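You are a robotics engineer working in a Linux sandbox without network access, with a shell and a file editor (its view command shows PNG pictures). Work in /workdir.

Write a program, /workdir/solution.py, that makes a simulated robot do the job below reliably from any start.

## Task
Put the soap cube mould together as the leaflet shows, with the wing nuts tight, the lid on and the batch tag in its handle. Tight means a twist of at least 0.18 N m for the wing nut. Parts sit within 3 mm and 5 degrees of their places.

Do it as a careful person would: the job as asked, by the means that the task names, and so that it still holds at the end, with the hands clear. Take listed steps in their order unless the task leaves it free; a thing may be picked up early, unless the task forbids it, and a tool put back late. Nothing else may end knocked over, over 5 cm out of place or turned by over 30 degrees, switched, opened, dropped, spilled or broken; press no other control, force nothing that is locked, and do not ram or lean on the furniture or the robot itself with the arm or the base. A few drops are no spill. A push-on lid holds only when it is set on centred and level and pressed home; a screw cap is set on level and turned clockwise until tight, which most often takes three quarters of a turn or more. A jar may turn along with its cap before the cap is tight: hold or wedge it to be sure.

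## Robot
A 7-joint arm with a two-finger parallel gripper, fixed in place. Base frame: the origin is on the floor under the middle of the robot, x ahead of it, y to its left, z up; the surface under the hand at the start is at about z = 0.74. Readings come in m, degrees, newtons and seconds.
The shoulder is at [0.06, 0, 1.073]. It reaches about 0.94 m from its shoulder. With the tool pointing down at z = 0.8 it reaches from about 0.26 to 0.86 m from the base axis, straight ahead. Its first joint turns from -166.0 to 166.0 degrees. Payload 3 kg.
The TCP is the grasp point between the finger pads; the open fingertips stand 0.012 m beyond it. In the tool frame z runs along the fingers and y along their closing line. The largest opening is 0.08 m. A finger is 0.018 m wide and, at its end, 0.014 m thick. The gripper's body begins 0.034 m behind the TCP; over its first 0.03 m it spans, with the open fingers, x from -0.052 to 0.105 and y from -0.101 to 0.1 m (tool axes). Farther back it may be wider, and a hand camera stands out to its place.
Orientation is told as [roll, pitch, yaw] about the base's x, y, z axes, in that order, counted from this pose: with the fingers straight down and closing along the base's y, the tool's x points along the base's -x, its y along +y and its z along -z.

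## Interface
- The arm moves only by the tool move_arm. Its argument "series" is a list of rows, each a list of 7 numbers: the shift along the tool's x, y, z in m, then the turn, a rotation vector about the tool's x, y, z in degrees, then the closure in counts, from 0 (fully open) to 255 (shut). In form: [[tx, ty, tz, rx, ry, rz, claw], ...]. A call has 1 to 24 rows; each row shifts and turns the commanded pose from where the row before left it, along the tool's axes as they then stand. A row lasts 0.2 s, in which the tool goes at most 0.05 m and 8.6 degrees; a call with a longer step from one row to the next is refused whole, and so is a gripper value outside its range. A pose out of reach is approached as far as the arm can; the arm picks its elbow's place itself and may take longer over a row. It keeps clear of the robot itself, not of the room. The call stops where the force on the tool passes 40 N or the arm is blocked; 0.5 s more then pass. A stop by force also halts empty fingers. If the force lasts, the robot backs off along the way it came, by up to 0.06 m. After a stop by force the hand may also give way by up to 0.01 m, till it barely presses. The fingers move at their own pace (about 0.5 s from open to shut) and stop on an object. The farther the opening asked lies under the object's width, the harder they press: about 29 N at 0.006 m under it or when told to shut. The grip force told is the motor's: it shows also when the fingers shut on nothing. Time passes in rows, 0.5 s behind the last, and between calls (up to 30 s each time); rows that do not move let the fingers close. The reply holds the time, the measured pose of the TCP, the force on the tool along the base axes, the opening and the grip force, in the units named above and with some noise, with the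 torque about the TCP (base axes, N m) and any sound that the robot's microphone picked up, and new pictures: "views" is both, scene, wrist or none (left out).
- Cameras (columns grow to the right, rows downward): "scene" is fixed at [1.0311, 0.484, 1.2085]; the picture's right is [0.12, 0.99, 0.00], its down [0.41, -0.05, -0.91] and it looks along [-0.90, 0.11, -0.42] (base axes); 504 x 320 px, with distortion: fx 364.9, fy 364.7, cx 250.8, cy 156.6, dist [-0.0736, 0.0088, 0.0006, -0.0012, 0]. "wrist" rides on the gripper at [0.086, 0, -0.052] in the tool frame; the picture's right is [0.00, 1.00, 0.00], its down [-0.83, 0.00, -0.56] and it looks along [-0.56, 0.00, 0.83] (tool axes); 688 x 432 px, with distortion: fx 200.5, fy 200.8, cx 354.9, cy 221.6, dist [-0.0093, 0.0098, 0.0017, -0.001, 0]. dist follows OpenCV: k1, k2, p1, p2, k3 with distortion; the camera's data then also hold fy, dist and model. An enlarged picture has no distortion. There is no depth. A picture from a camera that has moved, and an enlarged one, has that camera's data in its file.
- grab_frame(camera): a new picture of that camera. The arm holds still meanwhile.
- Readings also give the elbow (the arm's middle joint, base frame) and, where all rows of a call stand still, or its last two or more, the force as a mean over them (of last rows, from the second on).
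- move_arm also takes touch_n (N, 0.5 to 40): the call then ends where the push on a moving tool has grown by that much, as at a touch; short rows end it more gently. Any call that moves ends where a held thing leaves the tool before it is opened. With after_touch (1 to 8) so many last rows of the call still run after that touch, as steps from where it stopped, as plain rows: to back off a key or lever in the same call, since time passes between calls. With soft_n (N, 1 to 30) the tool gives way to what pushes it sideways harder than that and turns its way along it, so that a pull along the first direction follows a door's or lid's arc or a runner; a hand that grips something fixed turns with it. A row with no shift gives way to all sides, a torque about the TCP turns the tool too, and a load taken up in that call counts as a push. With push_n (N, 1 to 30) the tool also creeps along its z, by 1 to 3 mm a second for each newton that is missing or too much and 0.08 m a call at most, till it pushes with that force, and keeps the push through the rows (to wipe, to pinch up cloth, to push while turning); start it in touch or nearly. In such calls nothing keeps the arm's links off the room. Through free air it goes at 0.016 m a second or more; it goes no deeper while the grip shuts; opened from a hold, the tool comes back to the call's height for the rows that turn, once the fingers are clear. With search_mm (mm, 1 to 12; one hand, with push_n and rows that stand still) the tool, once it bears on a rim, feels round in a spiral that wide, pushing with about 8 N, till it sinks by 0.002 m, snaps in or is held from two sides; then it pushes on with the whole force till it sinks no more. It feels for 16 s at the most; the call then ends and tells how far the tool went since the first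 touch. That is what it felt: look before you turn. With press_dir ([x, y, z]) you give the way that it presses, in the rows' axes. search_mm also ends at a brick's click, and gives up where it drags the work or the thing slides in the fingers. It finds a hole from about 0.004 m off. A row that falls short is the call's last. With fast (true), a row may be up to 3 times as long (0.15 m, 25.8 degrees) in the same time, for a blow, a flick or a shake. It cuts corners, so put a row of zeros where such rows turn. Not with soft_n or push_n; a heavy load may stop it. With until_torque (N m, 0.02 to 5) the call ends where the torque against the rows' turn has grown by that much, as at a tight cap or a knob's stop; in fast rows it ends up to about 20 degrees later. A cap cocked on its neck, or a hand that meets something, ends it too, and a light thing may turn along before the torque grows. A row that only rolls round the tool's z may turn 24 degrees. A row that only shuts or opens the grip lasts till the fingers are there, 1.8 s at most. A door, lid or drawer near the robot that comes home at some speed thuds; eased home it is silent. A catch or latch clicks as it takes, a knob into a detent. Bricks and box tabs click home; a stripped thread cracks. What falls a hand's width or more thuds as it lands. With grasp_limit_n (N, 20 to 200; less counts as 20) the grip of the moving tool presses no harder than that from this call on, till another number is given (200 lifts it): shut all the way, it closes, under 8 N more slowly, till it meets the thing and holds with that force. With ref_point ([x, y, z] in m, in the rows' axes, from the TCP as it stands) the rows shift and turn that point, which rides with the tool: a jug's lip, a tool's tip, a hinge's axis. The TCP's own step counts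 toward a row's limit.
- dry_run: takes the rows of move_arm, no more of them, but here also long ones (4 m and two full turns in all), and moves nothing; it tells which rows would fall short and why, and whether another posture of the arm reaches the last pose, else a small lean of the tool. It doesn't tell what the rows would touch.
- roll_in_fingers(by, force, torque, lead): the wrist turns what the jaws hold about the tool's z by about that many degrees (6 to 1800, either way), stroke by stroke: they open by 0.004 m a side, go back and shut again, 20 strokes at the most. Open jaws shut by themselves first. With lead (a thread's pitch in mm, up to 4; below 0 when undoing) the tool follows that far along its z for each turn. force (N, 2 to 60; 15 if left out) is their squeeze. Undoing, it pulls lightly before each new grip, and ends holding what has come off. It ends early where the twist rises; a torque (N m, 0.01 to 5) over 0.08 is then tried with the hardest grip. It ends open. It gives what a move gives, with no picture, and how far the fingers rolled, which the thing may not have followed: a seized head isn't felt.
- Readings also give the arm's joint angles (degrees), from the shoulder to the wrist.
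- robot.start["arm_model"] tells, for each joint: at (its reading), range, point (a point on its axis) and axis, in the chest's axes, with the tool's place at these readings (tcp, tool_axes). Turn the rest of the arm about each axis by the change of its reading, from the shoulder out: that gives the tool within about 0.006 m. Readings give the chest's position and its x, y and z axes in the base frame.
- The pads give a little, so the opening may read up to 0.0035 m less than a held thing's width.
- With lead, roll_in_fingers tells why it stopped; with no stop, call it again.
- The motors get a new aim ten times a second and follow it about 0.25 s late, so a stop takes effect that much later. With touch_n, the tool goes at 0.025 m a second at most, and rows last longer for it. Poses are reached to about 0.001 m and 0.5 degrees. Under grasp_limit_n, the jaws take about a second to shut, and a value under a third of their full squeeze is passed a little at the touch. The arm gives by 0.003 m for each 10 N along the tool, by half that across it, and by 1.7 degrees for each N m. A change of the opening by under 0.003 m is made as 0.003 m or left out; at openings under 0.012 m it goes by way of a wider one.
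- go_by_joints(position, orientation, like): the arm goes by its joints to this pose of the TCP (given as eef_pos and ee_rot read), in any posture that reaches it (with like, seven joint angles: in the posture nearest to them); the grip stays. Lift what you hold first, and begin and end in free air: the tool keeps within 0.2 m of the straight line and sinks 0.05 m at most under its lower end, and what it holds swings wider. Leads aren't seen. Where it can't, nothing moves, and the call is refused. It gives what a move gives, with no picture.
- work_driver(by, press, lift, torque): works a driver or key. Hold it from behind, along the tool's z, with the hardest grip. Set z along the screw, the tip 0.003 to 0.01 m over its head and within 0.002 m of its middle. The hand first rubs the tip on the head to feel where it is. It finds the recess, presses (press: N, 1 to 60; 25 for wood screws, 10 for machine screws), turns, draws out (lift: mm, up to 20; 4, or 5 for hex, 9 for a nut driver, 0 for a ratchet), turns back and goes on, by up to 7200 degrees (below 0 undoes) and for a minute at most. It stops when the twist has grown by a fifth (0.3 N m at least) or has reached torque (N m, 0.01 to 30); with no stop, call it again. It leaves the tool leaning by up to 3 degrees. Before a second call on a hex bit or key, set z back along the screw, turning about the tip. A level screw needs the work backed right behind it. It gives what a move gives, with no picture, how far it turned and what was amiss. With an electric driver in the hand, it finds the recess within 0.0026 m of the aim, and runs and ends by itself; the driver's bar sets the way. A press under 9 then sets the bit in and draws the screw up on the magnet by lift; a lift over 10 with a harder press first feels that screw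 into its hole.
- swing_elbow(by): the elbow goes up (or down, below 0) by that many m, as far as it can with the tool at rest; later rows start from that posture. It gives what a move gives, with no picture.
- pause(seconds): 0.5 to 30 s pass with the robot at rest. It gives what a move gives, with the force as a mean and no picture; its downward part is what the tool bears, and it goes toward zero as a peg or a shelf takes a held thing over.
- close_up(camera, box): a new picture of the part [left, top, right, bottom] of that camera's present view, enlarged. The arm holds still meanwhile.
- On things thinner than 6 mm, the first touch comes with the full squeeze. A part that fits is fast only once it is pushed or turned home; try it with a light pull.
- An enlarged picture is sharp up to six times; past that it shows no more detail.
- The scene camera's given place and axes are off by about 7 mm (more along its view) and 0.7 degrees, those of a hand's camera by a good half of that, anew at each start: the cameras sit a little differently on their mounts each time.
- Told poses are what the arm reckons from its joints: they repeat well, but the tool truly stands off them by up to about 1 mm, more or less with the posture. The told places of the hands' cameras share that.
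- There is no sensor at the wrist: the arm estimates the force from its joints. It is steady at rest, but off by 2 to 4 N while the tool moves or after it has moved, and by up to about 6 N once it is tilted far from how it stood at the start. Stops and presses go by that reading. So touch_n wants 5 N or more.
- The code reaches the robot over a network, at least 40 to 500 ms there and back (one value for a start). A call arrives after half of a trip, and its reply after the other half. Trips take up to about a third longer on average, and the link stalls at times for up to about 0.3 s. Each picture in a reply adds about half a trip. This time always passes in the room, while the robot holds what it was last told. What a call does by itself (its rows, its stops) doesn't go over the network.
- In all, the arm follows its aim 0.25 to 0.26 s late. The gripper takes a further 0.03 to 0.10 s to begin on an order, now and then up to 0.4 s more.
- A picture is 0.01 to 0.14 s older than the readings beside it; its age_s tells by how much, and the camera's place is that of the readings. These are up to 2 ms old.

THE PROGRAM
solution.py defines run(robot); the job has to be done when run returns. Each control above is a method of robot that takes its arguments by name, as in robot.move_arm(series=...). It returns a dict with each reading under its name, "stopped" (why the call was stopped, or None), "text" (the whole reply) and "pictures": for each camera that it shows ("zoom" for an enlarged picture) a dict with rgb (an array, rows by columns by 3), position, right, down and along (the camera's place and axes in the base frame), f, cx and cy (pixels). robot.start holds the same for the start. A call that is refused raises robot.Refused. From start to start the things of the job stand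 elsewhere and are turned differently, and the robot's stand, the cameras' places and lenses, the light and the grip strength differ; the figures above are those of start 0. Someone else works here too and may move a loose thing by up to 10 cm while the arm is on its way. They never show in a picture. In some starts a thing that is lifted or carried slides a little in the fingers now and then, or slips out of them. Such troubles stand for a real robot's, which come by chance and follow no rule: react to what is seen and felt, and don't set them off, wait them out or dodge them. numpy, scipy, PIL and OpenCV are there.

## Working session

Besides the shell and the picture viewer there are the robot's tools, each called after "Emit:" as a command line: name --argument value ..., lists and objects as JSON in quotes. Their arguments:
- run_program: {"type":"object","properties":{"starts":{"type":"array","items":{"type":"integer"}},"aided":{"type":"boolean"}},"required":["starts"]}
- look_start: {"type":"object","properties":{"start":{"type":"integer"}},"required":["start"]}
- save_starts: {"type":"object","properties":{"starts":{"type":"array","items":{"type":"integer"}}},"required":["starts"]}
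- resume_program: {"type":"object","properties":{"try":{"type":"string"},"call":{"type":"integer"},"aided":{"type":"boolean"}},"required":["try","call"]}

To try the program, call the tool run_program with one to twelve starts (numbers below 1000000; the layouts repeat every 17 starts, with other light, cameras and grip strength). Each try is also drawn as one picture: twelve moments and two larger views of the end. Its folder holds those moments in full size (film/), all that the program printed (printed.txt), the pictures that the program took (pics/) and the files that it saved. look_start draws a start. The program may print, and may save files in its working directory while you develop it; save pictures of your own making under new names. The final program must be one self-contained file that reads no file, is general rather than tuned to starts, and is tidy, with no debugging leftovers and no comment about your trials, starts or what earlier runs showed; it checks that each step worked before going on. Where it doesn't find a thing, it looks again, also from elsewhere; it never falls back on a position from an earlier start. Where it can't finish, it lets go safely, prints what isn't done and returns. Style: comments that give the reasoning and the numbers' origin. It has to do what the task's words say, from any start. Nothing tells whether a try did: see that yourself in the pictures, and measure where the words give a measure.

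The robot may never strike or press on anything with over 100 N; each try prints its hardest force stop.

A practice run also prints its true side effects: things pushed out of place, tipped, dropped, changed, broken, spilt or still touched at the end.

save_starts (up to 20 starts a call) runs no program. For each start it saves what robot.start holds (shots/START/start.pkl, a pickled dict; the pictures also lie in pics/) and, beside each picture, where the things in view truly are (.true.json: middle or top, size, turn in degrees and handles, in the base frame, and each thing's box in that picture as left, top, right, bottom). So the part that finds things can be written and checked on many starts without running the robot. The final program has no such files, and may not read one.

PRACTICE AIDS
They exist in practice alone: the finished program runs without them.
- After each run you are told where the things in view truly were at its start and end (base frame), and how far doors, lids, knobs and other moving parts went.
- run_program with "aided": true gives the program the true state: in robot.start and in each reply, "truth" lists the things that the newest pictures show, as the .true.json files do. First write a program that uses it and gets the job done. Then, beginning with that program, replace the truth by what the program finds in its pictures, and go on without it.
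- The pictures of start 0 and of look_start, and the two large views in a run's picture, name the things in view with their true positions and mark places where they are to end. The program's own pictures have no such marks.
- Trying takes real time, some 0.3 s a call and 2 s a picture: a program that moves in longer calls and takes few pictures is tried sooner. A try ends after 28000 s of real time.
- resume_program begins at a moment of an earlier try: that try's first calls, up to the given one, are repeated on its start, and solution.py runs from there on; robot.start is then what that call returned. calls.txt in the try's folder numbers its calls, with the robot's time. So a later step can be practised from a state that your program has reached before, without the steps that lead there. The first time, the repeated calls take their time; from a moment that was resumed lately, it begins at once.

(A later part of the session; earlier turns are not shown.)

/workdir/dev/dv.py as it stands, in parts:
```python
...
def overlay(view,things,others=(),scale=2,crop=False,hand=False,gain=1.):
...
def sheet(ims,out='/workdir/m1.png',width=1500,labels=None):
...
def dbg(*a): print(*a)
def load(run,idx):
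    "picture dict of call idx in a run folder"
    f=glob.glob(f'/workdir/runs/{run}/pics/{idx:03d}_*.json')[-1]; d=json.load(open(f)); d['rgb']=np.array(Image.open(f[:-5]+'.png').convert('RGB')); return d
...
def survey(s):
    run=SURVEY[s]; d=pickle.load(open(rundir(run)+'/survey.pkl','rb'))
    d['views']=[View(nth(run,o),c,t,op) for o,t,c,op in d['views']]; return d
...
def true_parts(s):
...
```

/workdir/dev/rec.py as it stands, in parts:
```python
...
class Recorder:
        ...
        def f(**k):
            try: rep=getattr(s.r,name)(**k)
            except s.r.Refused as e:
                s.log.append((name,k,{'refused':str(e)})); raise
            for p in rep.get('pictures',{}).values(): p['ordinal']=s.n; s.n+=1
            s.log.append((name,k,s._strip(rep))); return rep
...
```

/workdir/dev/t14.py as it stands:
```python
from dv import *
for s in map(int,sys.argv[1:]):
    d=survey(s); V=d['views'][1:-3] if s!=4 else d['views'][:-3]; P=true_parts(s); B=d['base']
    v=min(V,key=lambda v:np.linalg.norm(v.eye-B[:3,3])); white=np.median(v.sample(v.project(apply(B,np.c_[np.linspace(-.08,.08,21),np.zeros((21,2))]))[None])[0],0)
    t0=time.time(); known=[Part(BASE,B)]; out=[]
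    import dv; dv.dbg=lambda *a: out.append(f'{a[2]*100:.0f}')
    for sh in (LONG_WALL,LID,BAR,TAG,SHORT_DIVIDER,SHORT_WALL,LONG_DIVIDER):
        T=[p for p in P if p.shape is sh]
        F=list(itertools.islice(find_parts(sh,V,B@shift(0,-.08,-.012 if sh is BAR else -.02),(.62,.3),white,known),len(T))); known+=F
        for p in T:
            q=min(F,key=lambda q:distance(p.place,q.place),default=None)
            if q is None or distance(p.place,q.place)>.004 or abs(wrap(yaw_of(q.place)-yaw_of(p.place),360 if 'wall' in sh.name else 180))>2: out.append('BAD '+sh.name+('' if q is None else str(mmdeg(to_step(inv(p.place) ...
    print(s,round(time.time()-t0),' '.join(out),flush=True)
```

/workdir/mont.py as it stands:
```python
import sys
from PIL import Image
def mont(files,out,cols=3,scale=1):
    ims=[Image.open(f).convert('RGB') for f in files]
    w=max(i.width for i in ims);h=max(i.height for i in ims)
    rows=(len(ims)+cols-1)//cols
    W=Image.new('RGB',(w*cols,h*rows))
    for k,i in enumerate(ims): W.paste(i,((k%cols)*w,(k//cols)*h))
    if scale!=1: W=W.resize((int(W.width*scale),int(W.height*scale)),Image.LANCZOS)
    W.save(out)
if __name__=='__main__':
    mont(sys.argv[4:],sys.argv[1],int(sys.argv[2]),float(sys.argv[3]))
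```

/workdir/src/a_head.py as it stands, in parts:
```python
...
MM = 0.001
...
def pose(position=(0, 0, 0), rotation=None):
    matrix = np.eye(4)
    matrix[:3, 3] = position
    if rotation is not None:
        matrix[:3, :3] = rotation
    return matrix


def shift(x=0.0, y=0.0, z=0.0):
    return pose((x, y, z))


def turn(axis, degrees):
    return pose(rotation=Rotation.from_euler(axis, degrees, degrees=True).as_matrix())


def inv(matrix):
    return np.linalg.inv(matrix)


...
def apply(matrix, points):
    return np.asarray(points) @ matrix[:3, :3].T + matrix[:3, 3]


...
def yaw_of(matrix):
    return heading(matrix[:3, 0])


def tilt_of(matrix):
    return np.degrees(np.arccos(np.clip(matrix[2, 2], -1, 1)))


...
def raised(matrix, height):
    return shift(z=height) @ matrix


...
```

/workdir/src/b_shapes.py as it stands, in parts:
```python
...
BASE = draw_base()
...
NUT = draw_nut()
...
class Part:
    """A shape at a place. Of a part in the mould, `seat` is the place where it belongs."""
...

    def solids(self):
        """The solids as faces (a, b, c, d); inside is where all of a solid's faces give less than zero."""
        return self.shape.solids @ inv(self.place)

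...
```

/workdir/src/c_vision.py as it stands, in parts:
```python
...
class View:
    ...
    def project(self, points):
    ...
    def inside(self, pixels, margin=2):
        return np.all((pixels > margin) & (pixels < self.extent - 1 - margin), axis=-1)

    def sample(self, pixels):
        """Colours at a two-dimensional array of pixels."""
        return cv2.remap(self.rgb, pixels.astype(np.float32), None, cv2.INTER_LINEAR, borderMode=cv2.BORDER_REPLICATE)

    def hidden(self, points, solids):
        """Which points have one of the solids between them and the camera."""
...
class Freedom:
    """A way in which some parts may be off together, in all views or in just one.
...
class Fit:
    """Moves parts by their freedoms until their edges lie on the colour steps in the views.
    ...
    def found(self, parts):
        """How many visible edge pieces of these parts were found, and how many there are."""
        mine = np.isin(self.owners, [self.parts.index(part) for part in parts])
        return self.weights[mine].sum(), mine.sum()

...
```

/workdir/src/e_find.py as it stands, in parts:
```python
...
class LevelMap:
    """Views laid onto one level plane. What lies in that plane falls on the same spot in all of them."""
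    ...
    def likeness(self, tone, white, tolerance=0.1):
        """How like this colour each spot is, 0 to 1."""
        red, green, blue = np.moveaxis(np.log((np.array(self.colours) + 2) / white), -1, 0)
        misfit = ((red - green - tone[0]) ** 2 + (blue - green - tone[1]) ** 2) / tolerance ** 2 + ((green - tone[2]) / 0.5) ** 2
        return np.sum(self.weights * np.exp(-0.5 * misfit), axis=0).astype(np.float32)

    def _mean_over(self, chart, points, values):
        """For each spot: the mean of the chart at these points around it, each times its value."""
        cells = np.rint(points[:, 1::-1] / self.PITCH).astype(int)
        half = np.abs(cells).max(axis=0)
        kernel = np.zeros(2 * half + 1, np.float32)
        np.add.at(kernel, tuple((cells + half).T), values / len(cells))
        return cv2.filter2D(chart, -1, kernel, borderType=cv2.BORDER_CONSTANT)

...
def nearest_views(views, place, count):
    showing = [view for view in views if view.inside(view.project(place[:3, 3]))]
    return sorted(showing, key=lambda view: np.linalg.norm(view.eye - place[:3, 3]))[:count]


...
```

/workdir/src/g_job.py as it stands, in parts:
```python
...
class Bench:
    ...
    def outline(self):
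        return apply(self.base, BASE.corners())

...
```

View /workdir/m1.png

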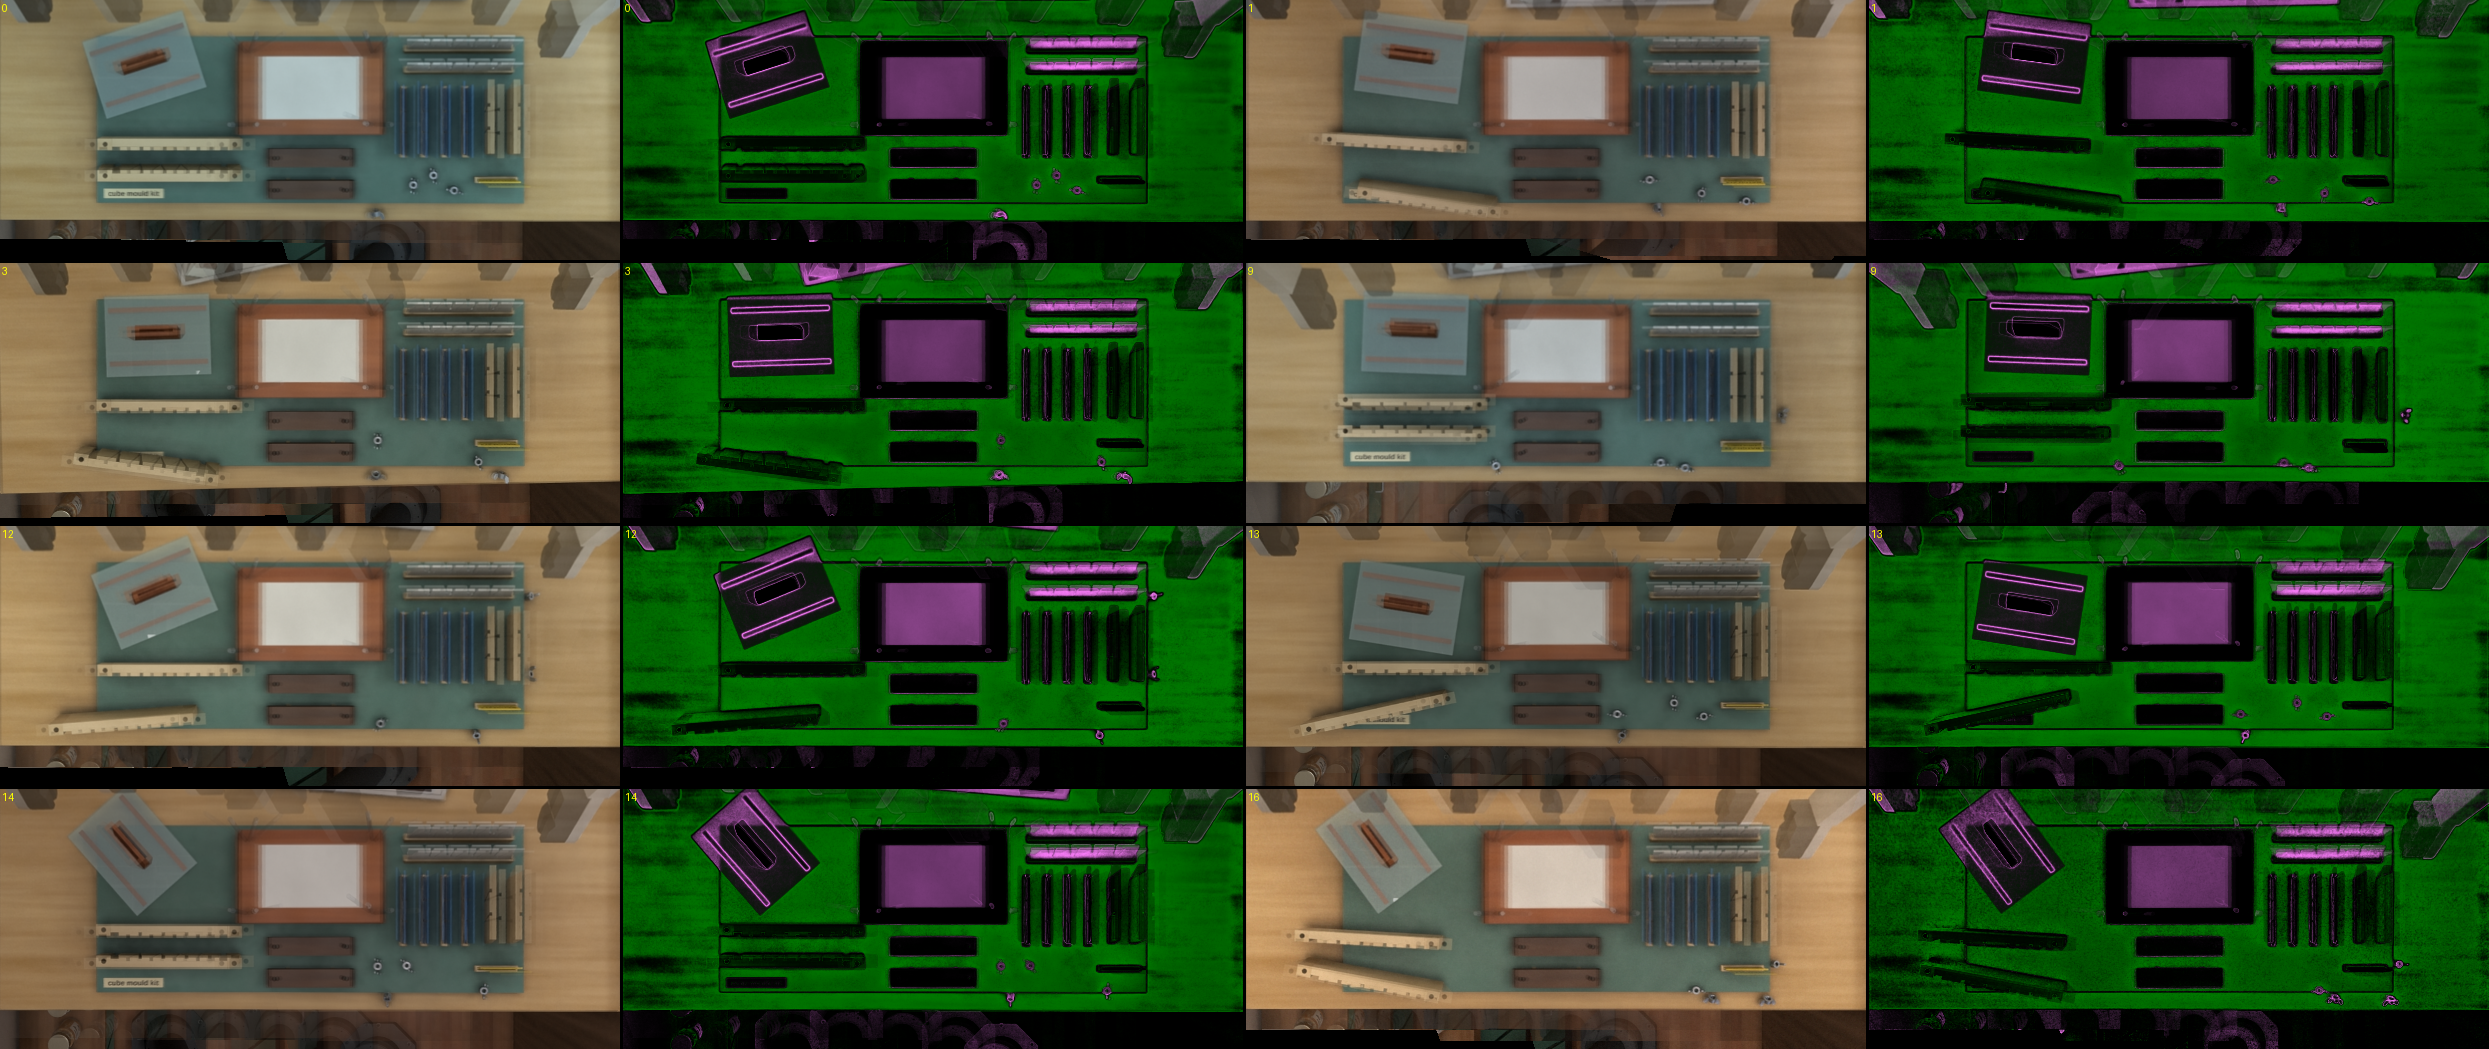

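```bash
cd /workdir && cat >> src/e_find.py <<'E'


STEEL, MAT, TABLE_TOP = (0, 0, -0.5), (-0.24, -0.04, -0.8), (0.18, -0.28, -0.4)
NUT_MIDDLE = shift(z=9 * MM)
NUT_HULL = NUT.points[ConvexHull(NUT.points).vertices]


def nut_spots(views, floor, half_size, white, known):
    """Where a nut may be: a small grey patch with mat or table all round it. The likeliest first."""
    chart = LevelMap(views, floor @ NUT_MIDDLE, half_size)
    steel = chart.likeness(STEEL, white, 0.07)
    ground = np.maximum(chart.likeness(MAT, white, 0.07), chart.likeness(TABLE_TOP, white, 0.07))
    ring = np.array([turn('z', angle)[:3, 0] * 0.026 for angle in range(0, 360, 10)])
    score = ndimage.gaussian_filter(steel, 5 * MM / chart.PITCH) * chart.mean_over(ground, ring, 1.0)
    for part in known:
        score[np.all(np.abs(apply(inv(part.place), chart.points)[..., :2]) < part.shape.size[:2] / 2 + 0.004, axis=-1)] = 0
    while score.max() > 0.04:
        spot = chart.points[np.unravel_index(np.argmax(score), score.shape)]
        dbg('  spot', score.max())
        yield spot
        score[np.linalg.norm(chart.points - spot, axis=-1) < 0.018] = 0


def nut_turns(pitch):
    """All the ways that a nut may lie, about `pitch` degrees apart."""
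    for tilt in np.linspace(0, 180, round(180 / pitch) + 1):
        for side in np.linspace(0, 360, max(1, round(360 / pitch * np.sin(np.radians(tilt)))), endpoint=False):
            for spin in np.arange(0, 180, pitch):
                yield turn('z', side) @ turn('y', tilt) @ turn('z', spin)


def fit_nut(views, spot, levels, others):
    """A nut near this spot, however it lies, with its lowest point at one of these levels.

    Every way of lying gets votes from the edges in the views; the best few are then fitted.
    """
    slides = np.array(list(itertools.product(*[np.linspace(-0.008, 0.008, 11)] * 2, np.array(levels) - levels[0])))
    charts = []
    for view in views:
        per_mm = view.focal[0] * MM / np.linalg.norm(spot - view.eye)
        down, across = np.gradient(cv2.GaussianBlur(view.rgb, None, 0.3 * per_mm), axis=(0, 1))
        doubled = np.sum((across + 1j * down) ** 2, axis=-1) * (per_mm / (np.linalg.norm(view.rgb, axis=-1) + 40)) ** 2
        edges = ndimage.gaussian_filter(doubled / (np.abs(doubled) + 0.08 ** 2), 0.5 * per_mm).astype(np.complex64)
        charts.append((view, edges, np.rint(view.project(spot + slides) - view.project(spot)).astype(int)))
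    ranked = []
    for way in nut_turns(13):
        place = shift(*(spot - apply(way, NUT_MIDDLE[:3, 3]))) @ way
        place = raised(place, levels[0] - apply(place, NUT_HULL)[:, 2].min())
        votes = np.zeros(len(slides))
        for view, edges, offsets in charts:
            middles, halves = NUT.edges(apply(inv(place), view.eye))
            pixels = view.project(apply(place, middles))
            along = (view.project(apply(place, middles + halves)) - pixels) @ (1, 1j)
            seen = ~view.hidden(apply(place, middles), Part(NUT, place).solids())
            column, row = np.clip(np.rint(pixels[seen]).astype(int) + offsets[:, None], 0, view.extent - 1).T
            # A piece that finds no edge counts against the way, or the one with the most pieces would win.
            votes += np.real(-np.conj(along[seen] ** 2) / np.abs(along[seen] ** 2 + 1e-9) @ edges[row, column]) - 0.2 * seen.sum()
        ranked.append((votes.max(), shift(*slides[np.argmax(votes)]) @ place))
    ranked.sort(key=lambda entry: -entry[0])
    fits = [refit_nut(place, views, others) for _, place in ranked[:12]]
    return max(fits, key=lambda fit: fit.found(fit.parts)[0] - 0.35 * fit.found(fit.parts)[1])


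def refit_nut(place, views, others):
    for _ in range(2):
        fit = Fit(views, [Freedom([Part(NUT, place)], (0.002, 0.002, 0.002, 8, 8, 8), pivot=place @ NUT_MIDDLE)], others)
        place = fit.place
    return fit
E
sed -i 's/_mean_over/mean_over/g' src/e_find.py
cd dev && cat > t17.py <<'E'
from dv import *
import dv
res={}
for s in map(int,sys.argv[2:]):
    d=survey(s); V=d['views'][1:-3] if s!=4 else d['views'][:-3]; B=d['base']; P=true_parts(s)
    v=min(V,key=lambda v:np.linalg.norm(v.eye-B[:3,3])); white=np.median(v.sample(v.project(apply(B,np.c_[np.linspace(-.08,.08,21),np.zeros((21,2))]))[None])[0],0)
    known=[p for p in P if p.shape is not NUT]+[Part(BASE,B)]; sc=[]; dv.dbg=lambda *a: sc.append(round(a[1]*100))
    spots=list(itertools.islice(nut_spots(V,B@shift(0,-.08,-.024),(.62,.24),white,known),7))
    print(s,*[f"{c}({apply(inv(B),p)[0]*1e3:.0f},{apply(inv(B),p)[1]*1e3:.0f})" for c,p in zip(sc,spots)],flush=True)
    res[s]=spots
pickle.dump(res,open(sys.argv[1],'wb'))
E
python3 t17.py spots.pkl $(seq 0 16)
```

```text
0 37(206,46) 36(394,92) 35(292,46) 35(230,46) 35(250,46) 33(268,46) 33(214,92)
1 38(206,44) 37(244,44) 36(292,44) 35(264,44) 34(390,92) 33(310,44) 32(204,-236)
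2 34(146,146) 32(206,46) 30(-534,92) 29(196,-246) 28(296,-226) 27(226,44) 25(244,44)
3 42(206,44) 39(230,44) 39(264,44) 38(294,44) 37(394,92) 33(206,90) 33(132,-244)
4 47(206,44) 44(264,44) 44(226,44) 43(244,44) 43(392,92) 42(290,44) 41(384,44)
5 36(392,92) 35(206,46) 33(290,46) 33(244,46) 33(386,46) 32(266,46) 32(292,-242)
6 29(272,-226) 29(204,48) 25(124,-150) 24(394,52) 24(224,44) 24(206,-218) 23(164,-160)
7 36(458,-154) 36(206,44) 33(300,-232) 31(152,-232) 30(224,44) 29(396,94) 27(250,44)
8 39(206,46) 37(396,94) 32(224,46) 32(288,46) 32(252,46) 30(390,48) 30(330,46)
9 42(390,90) 39(384,44) 39(208,44) 36(226,44) 36(324,44) 34(342,44) 33(306,44)
10 41(266,-240) 32(416,-224) 32(152,-226) 31(340,-222) 29(204,48) 25(394,52) 24(230,48)
11 38(206,46) 37(216,-228) 37(250,44) 36(394,94) 35(290,44) 34(270,44) 34(230,46)
12 43(206,44) 41(396,94) 40(440,40) 38(224,44) 36(246,44) 36(264,44) 34(294,44)
13 32(204,48) 31(132,-238) 26(398,96) 26(228,48) 26(392,50) 25(252,48) 23(298,48)
14 34(204,48) 33(154,-238) 31(398,96) 28(222,48) 27(250,48) 26(394,52) 25(294,48)
15 43(206,44) 39(226,44) 38(244,44) 38(390,92) 35(206,90) 34(288,46) 34(384,46)
16 33(206,46) 30(238,44) 29(256,44) 28(292,44) 28(396,94) 27(394,50) 26(424,-242)
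```

```bash
cd /workdir && python3 - <<'E'
p='src/e_find.py'; s=open(p).read()
s=s.replace("""    for part in known:
        score[np.all(np.abs(apply(inv(part.place), chart.points)[..., :2]) < part.shape.size[:2] / 2 + 0.004, axis=-1)] = 0
    while score.max() > 0.04:
        spot = chart.points[np.unravel_index(np.argmax(score), score.shape)]
        dbg('  spot', score.max())
        yield spot
        score[np.linalg.norm(chart.points - spot, axis=-1) < 0.018] = 0
""","""    while score.max() > 0.05:
        spot = chart.points[np.unravel_index(np.argmax(score), score.shape)]
        view, = nearest_views(views, pose(spot), 1)
        covered = view.hidden(spot[None], np.concatenate([view.hand, *(part.solids() for part in known)]))[0]
        if not covered and not any(part.stands_over(spot, 0.004) for part in known):
            dbg('  spot', score.max())
            yield spot
        score[np.linalg.norm(chart.points - spot, axis=-1) < 0.018] = 0
""").replace("chart.mean_over(ground, ring, 1.0)","chart.mean_over(ground, ring, 1.0) ** 2")
open(p,'w').write(s)
p='src/b_shapes.py'; s=open(p).read()
s=s.replace('''    def solids(self):
''','''    def stands_over(self, point, margin):
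        return np.all(np.abs(apply(inv(self.place), point)[:2]) < self.shape.size[:2] / 2 + margin)

    def solids(self):
''')
open(p,'w').write(s)
E
cd dev; python3 t17.py spots.pkl $(seq 0 16)
```

```text
0 17(246,-172) 16(208,-192) 15(130,-246) 14(288,-200) 9(412,92) 8(188,46) 8(406,46)
1 26(204,-236) 16(380,-226) 15(290,-210) 15(188,-182) 11(406,92) 9(406,46) 7(186,46)
2 23(296,-226) 20(148,-138) 18(306,-156) 18(196,-242) 16(146,146) 10(408,98) 9(278,-228)
3 25(132,-242) 21(336,-222) 16(380,-246) 14(136,-176) 13(-252,146) 11(412,92) 9(-220,148)
4 21(122,-228) 15(242,-198) 15(186,-176) 14(188,44) 13(132,-146) 12(408,92) 8(186,92)
5 23(292,-242) 14(174,-246) 13(144,-162) 13(328,-154) 12(402,44) 9(412,92) 8(186,44)
6 24(272,-226) 21(124,-150) 20(206,-218) 19(164,-160) 10(408,98) 6(188,-216) 6(126,156)
7 30(458,-154) 26(300,-232) 24(152,-232) 15(246,-174) 8(414,98) 7(188,48) 5(410,54)
8 24(136,-122) 20(190,-222) 20(450,-60) 20(132,-222) 10(414,96) 9(188,46) 7(410,48)
9 26(258,-230) 21(210,-222) 20(-120,-230) 18(458,-120) 14(402,42) 14(190,44) 12(352,90)
10 33(266,-240) 27(340,-218) 27(152,-226) 26(416,-224) 11(408,98) 9(248,-240) 7(414,56)
11 30(216,-228) 23(306,-228) 22(144,-226) 18(134,-176) 14(-34,142) 12(410,94) 11(354,92)
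12 32(440,40) 22(140,-216) 21(332,-236) 14(440,-118) 12(188,44) 11(414,92) 11(238,90)
13 25(132,-236) 20(236,-176) 18(122,-198) 17(296,-200) 13(408,98) 7(410,56) 7(190,54)
14 25(154,-236) 20(348,-228) 16(134,-176) 15(192,-174) 15(408,98) 7(190,54) 7(416,56)
15 23(342,-244) 19(182,-228) 12(302,-162) 12(134,-182) 12(188,46) 11(284,158) 10(408,92)
16 17(422,-238) 16(310,-238) 14(276,-224) 14(438,-174) 8(414,96) 7(190,54) 6(410,50)
```

```bash
cd /workdir/dev && cat > t18.py <<'E'
from dv import *
S=pickle.load(open('spots.pkl','rb')); ims=[];lab=[]
def crop(v,p,parts):
    k=110/(v.focal[0]*.024/np.linalg.norm(p-v.eye))*.5
    c=v.project(p); im=overlay(v,parts,scale=3,gain=1.3); r=int(3*v.focal[0]*.024/np.linalg.norm(p-v.eye))
    return cv2.resize(cv2.getRectSubPix(im,(2*r,2*r),tuple(map(float,(c+.5)*3))),(165,165),interpolation=cv2.INTER_AREA)
for s in map(int,sys.argv[2:]):
    d=survey(s); B=d['base']; P=true_parts(s); V=d['views'][-3:]
    for p in [p for p in S[s] if apply(inv(B),p)[1]<-.13][:4]:
        W=[v for v in nearest_views(V,pose(p),2) if v.inside(v.project(p),35)]
        if not W: continue
        t0=time.time(); f=fit_nut(W,p,[B[2,3]-h for h in (.029,.0245,.02)],[]); pl=f.place
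        low=(apply(pl,NUT_HULL)[:,2].min()-B[2,3])*1e3
        T=[q for q in P if q.shape is NUT and np.linalg.norm(np.array(q.t['centre'])-p)<.015]
        print(s,len(W),f'{time.time()-t0:.0f}s sup {f.support:.2f} tilt {tilt_of(pl):.0f} xtilt {np.degrees(np.arcsin(pl[2,0])):.0f} yaw {yaw_of(pl):.0f} low {low:.1f}',*[(((pl@shift(z=.0095))[:3,3]-q.t['centre'])*1e3,q.t['yaw'],q.t.get('tilt')) for q in T],flush=True)
        for v in W: ims.append(crop(v,p,[Part(NUT,pl)])); lab.append(f'{s} {f.support:.2f} t{tilt_of(pl):.0f}')
sheet(ims,sys.argv[1],width=2030,labels=lab)
E
(OMP_NUM_THREADS=1 python3 t18.py /workdir/m1.png 0 1 3 5 > /tmp/a.txt & OMP_NUM_THREADS=1 python3 t18.py /workdir/m2.png 10 13 14 16 > /tmp/b.txt; wait); cat /tmp/a.txt /tmp/b.txt; cd ..; python3 mont.py m3.png 1 1 m1.png m2.png
```

```text
0 2 8s sup 0.82 tilt 1 xtilt -1 yaw 101 low -19.9
0 2 8s sup 0.81 tilt 1 xtilt -0 yaw 87 low -19.9
0 1 4s sup 0.70 tilt 96 xtilt 22 yaw 6 low -25.8
0 2 9s sup 0.79 tilt 0 xtilt 0 yaw 166 low -19.8 (array([ 0.28, -0.43,  1.27]), 166.0, 0)
1 2 9s sup 0.78 tilt 38 xtilt -34 yaw -48 low -28.7
1 2 8s sup 0.76 tilt 0 xtilt -0 yaw 176 low -19.7
1 1 4s sup 0.85 tilt 1 xtilt -1 yaw 72 low -19.9
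1 2 9s sup 0.71 tilt 4 xtilt -0 yaw -178 low -20.0 (array([-0.36,  0.61,  1.06]), -175.0, 0)
3 1 5s sup 0.74 tilt 125 xtilt -1 yaw 2 low -27.1
3 2 9s sup 0.84 tilt 0 xtilt 0 yaw -73 low -19.3
3 2 9s sup 0.75 tilt 96 xtilt 18 yaw -12 low -28.3
3 1 4s sup 0.82 tilt 3 xtilt 1 yaw 89 low -23.3 (array([-0.77,  0.92, -2.52]), 89.0, 0)
5 1 4s sup 0.77 tilt 97 xtilt -16 yaw -11 low -30.6 (array([ 0.58, -0.47, -1.34]), 168.0, 95)
5 2 9s sup 0.47 tilt 80 xtilt 62 yaw 20 low -29.4
5 1 4s sup 0.82 tilt 1 xtilt -1 yaw 14 low -20.8
5 2 8s sup 0.82 tilt 1 xtilt 1 yaw 179 low -19.2
10 2 8s sup 0.67 tilt 95 xtilt 21 yaw -7 low -29.2 (array([-0.74,  0.14,  1.53]), -7.0, 95)
10 2 8s sup 0.74 tilt 10 xtilt 10 yaw 172 low -20.6
10 1 4s sup 0.81 tilt 3 xtilt 3 yaw -82 low -22.9
10 2 9s sup 0.79 tilt 1 xtilt 1 yaw -25 low -20.1
13 1 4s sup 0.76 tilt 9 xtilt 9 yaw 65 low -26.0 (array([-0.49,  1.01,  3.35]), -116.0, 16)
13 2 8s sup 0.84 tilt 0 xtilt -0 yaw 90 low -19.4
13 1 4s sup 0.83 tilt 0 xtilt -0 yaw 0 low -19.5
13 1 5s sup 0.86 tilt 2 xtilt -1 yaw 13 low -26.3
14 1 5s sup 0.82 tilt 35 xtilt 35 yaw 91 low -28.0
14 2 9s sup 0.83 tilt 0 xtilt -0 yaw 84 low -19.5
14 1 4s sup 0.82 tilt 4 xtilt 3 yaw 90 low -29.0 (array([-0.73,  0.59, -8.06]), 90.0, 0)
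14 2 9s sup 0.85 tilt 0 xtilt 0 yaw 128 low -18.9
16 2 9s sup 0.76 tilt 124 xtilt 0 yaw 6 low -28.1 (array([-1.57,  1.8 ,  0.49]), 5.0, 122)
16 1 4s sup 0.70 tilt 124 xtilt -1 yaw -6 low -28.5
16 2 9s sup 0.76 tilt 0 xtilt 0 yaw 0 low -19.5
16 2 8s sup 0.83 tilt 18 xtilt -17 yaw 2 low -28.0
```

View /workdir/m3.png

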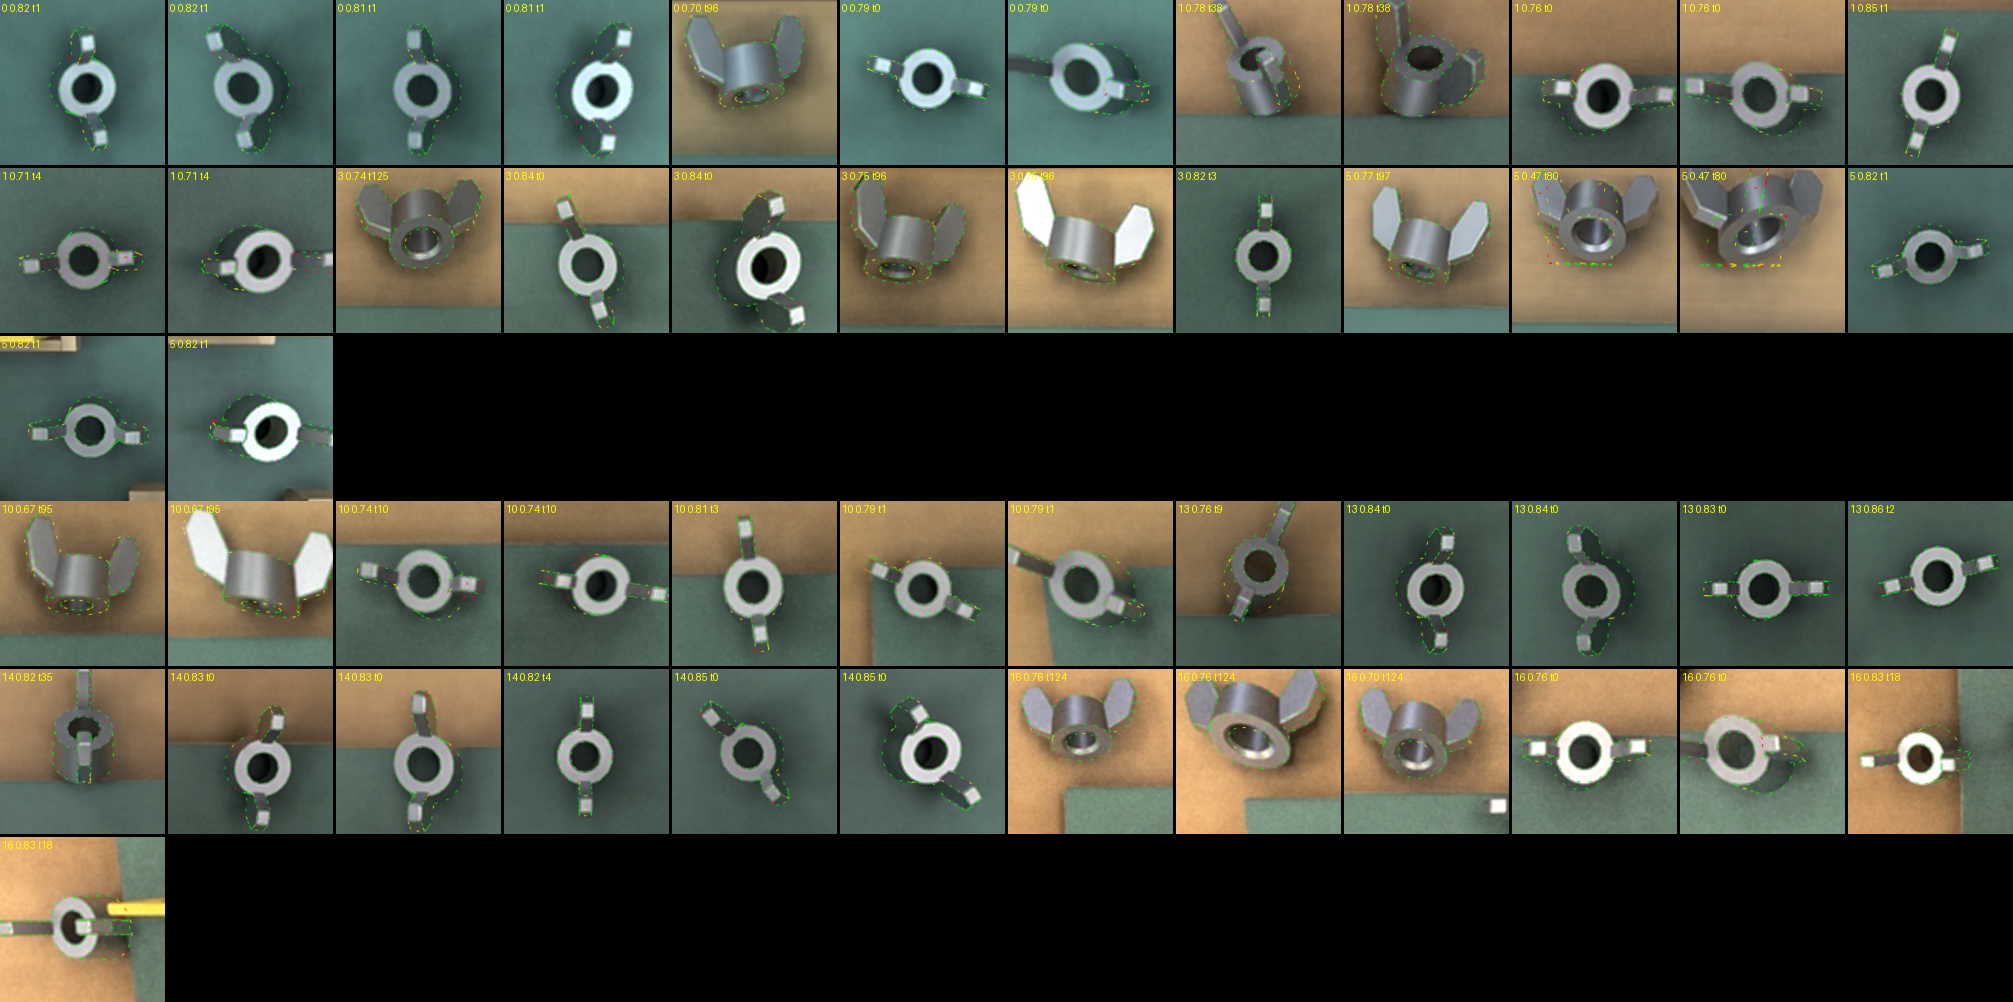

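```bash
cd /workdir
python3 - <<'E'
p='src/e_find.py'; s=open(p).read()
s=s.replace("np.linspace(-0.008, 0.008, 11)","np.linspace(-0.012, 0.012, 15)")
a=s.index('def nut_spots'); b=s.index('def nut_turns')
s=s[:a]+'''class Ground:
    """What a round of views shows of the table: its outline, bare spots of the mat, and where nuts may be."""

    def __init__(self, views, floor, half_size, white, known):
        chart = LevelMap(views, floor, half_size)
        mat, table = (chart.likeness(tone, white, 0.07) for tone in (MAT, TABLE_TOP))
        ground = np.maximum(mat, table)
        patches, _ = ndimage.label(ndimage.uniform_filter(ground, 5) > 0.4)
        largest = patches == 1 + np.argmax(np.bincount(patches.ravel())[1:])
        self.outline = ConvexHull(chart.points[largest][:, :2]).equations
        # A spot is bare if 50 mm square round it are mat.
        bare = ndimage.minimum_filter(ndimage.uniform_filter(mat, 3), round(0.05 / chart.PITCH)) > 0.3
        self.bare = chart.points[::8, ::8][bare[::8, ::8]]
        # A nut is a small grey patch with mat or table all round it.
        ring = np.array([turn('z', angle)[:3, 0] * 0.026 for angle in range(0, 360, 10)])
        score = ndimage.gaussian_filter(chart.likeness(STEEL, white, 0.07), 5 * MM / chart.PITCH)
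        score *= chart.mean_over(ground, ring, 1.0) ** 2
        self.spots = []
        while score.max() > 0.05 and len(self.spots) < 8:
            spot = chart.points[np.unravel_index(np.argmax(score), score.shape)]
            solids = [solids for view in nearest_views(views, pose(spot), 1) for solids in (view.hand, *map(Part.solids, known))
                      if view.hidden(spot[None], solids)[0]]
            if not solids and not any(part.stands_over(spot, 0.004) for part in known):
                dbg('  spot', score.max(), apply(inv(floor), spot) * 1e3)
                self.spots.append(spot)
            score[np.linalg.norm(chart.points - spot, axis=-1) < 0.018] = 0

    def under(self, points, margin):
        """Which of the points have the table under them."""
        return np.max(points[:, :2] @ self.outline[:, :2].T + self.outline[:, 2], axis=1) < margin


'''+s[b:]
s=s.replace("""            solids = [solids for view in nearest_views(views, pose(spot), 1) for solids in (view.hand, *map(Part.solids, known))
                      if view.hidden(spot[None], solids)[0]]
            if not solids and not any(part.stands_over(spot, 0.004) for part in known):
""","""            covered = any(view.hidden(spot[None], np.concatenate([view.hand, *map(Part.solids, known)]))
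                          for view in nearest_views(views, pose(spot), 1))
            if not covered and not any(part.stands_over(spot, 0.004) for part in known):
""")
open(p,'w').write(s)
E
cd dev && cat > t19.py <<'E'
from dv import *
import dv; dv.dbg=lambda *a:0
ims=[]
for s in range(17):
    d=survey(s); V=d['views'][1:-3] if s!=4 else d['views'][:-3]; B=d['base']; P=true_parts(s)
    v=min(V,key=lambda v:np.linalg.norm(v.eye-B[:3,3])); white=np.median(v.sample(v.project(apply(B,np.c_[np.linspace(-.08,.08,21),np.zeros((21,2))]))[None])[0],0)
    known=[p for p in P if p.shape is not NUT]+[Part(BASE,B)]; F=B@shift(0,-.05,-.02); H=(.66,.32)
    g=Ground(V,F,H,white,known); m=LevelMap(V,F,H); rgb=np.sum(m.weights[...,None]*np.array(m.colours),0).copy()
    rgb[~g.under(m.points.reshape(-1,3),0).reshape(rgb.shape[:2])]*=(1.6,.6,.6)
    px=lambda p: tuple(int(x) for x in (apply(inv(F),p)[:2]+H)/.002)
    for p in g.bare: cv2.circle(rgb,px(p),1,(0,255,0),-1)
    for p in g.spots: cv2.circle(rgb,px(p),10,(255,0,255),1)
    ims.append(cv2.resize(np.clip(rgb[::-1],0,255),None,fx=.75,fy=.75,interpolation=cv2.INTER_AREA))
    st=apply(B,[(i*.1247,.07,.0823) for i in (1,-1)])-(.06,0,0); print(s,np.hypot(st[:,0],st[:,1]).round(3)*1e3,end='; ')
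sheet(ims,width=2020,labels=list(range(17)))
E
python3 t19.py
```

```text
0 [774. 740.]; 1 [727. 692.]; 2 [827. 794.]; 3 [767. 754.]; 4 [708. 691.]; 5 [721. 688.]; 6 [822. 790.]; 7 [822. 804.]; 8 [793. 780.]; 9 [745. 801.]; 10 [821. 791.]; 11 [735. 685.]; 12 [745. 691.]; 13 [823. 790.]; 14 [823. 790.]; 15 [720. 704.]; 16 [791. 741.]; 
```

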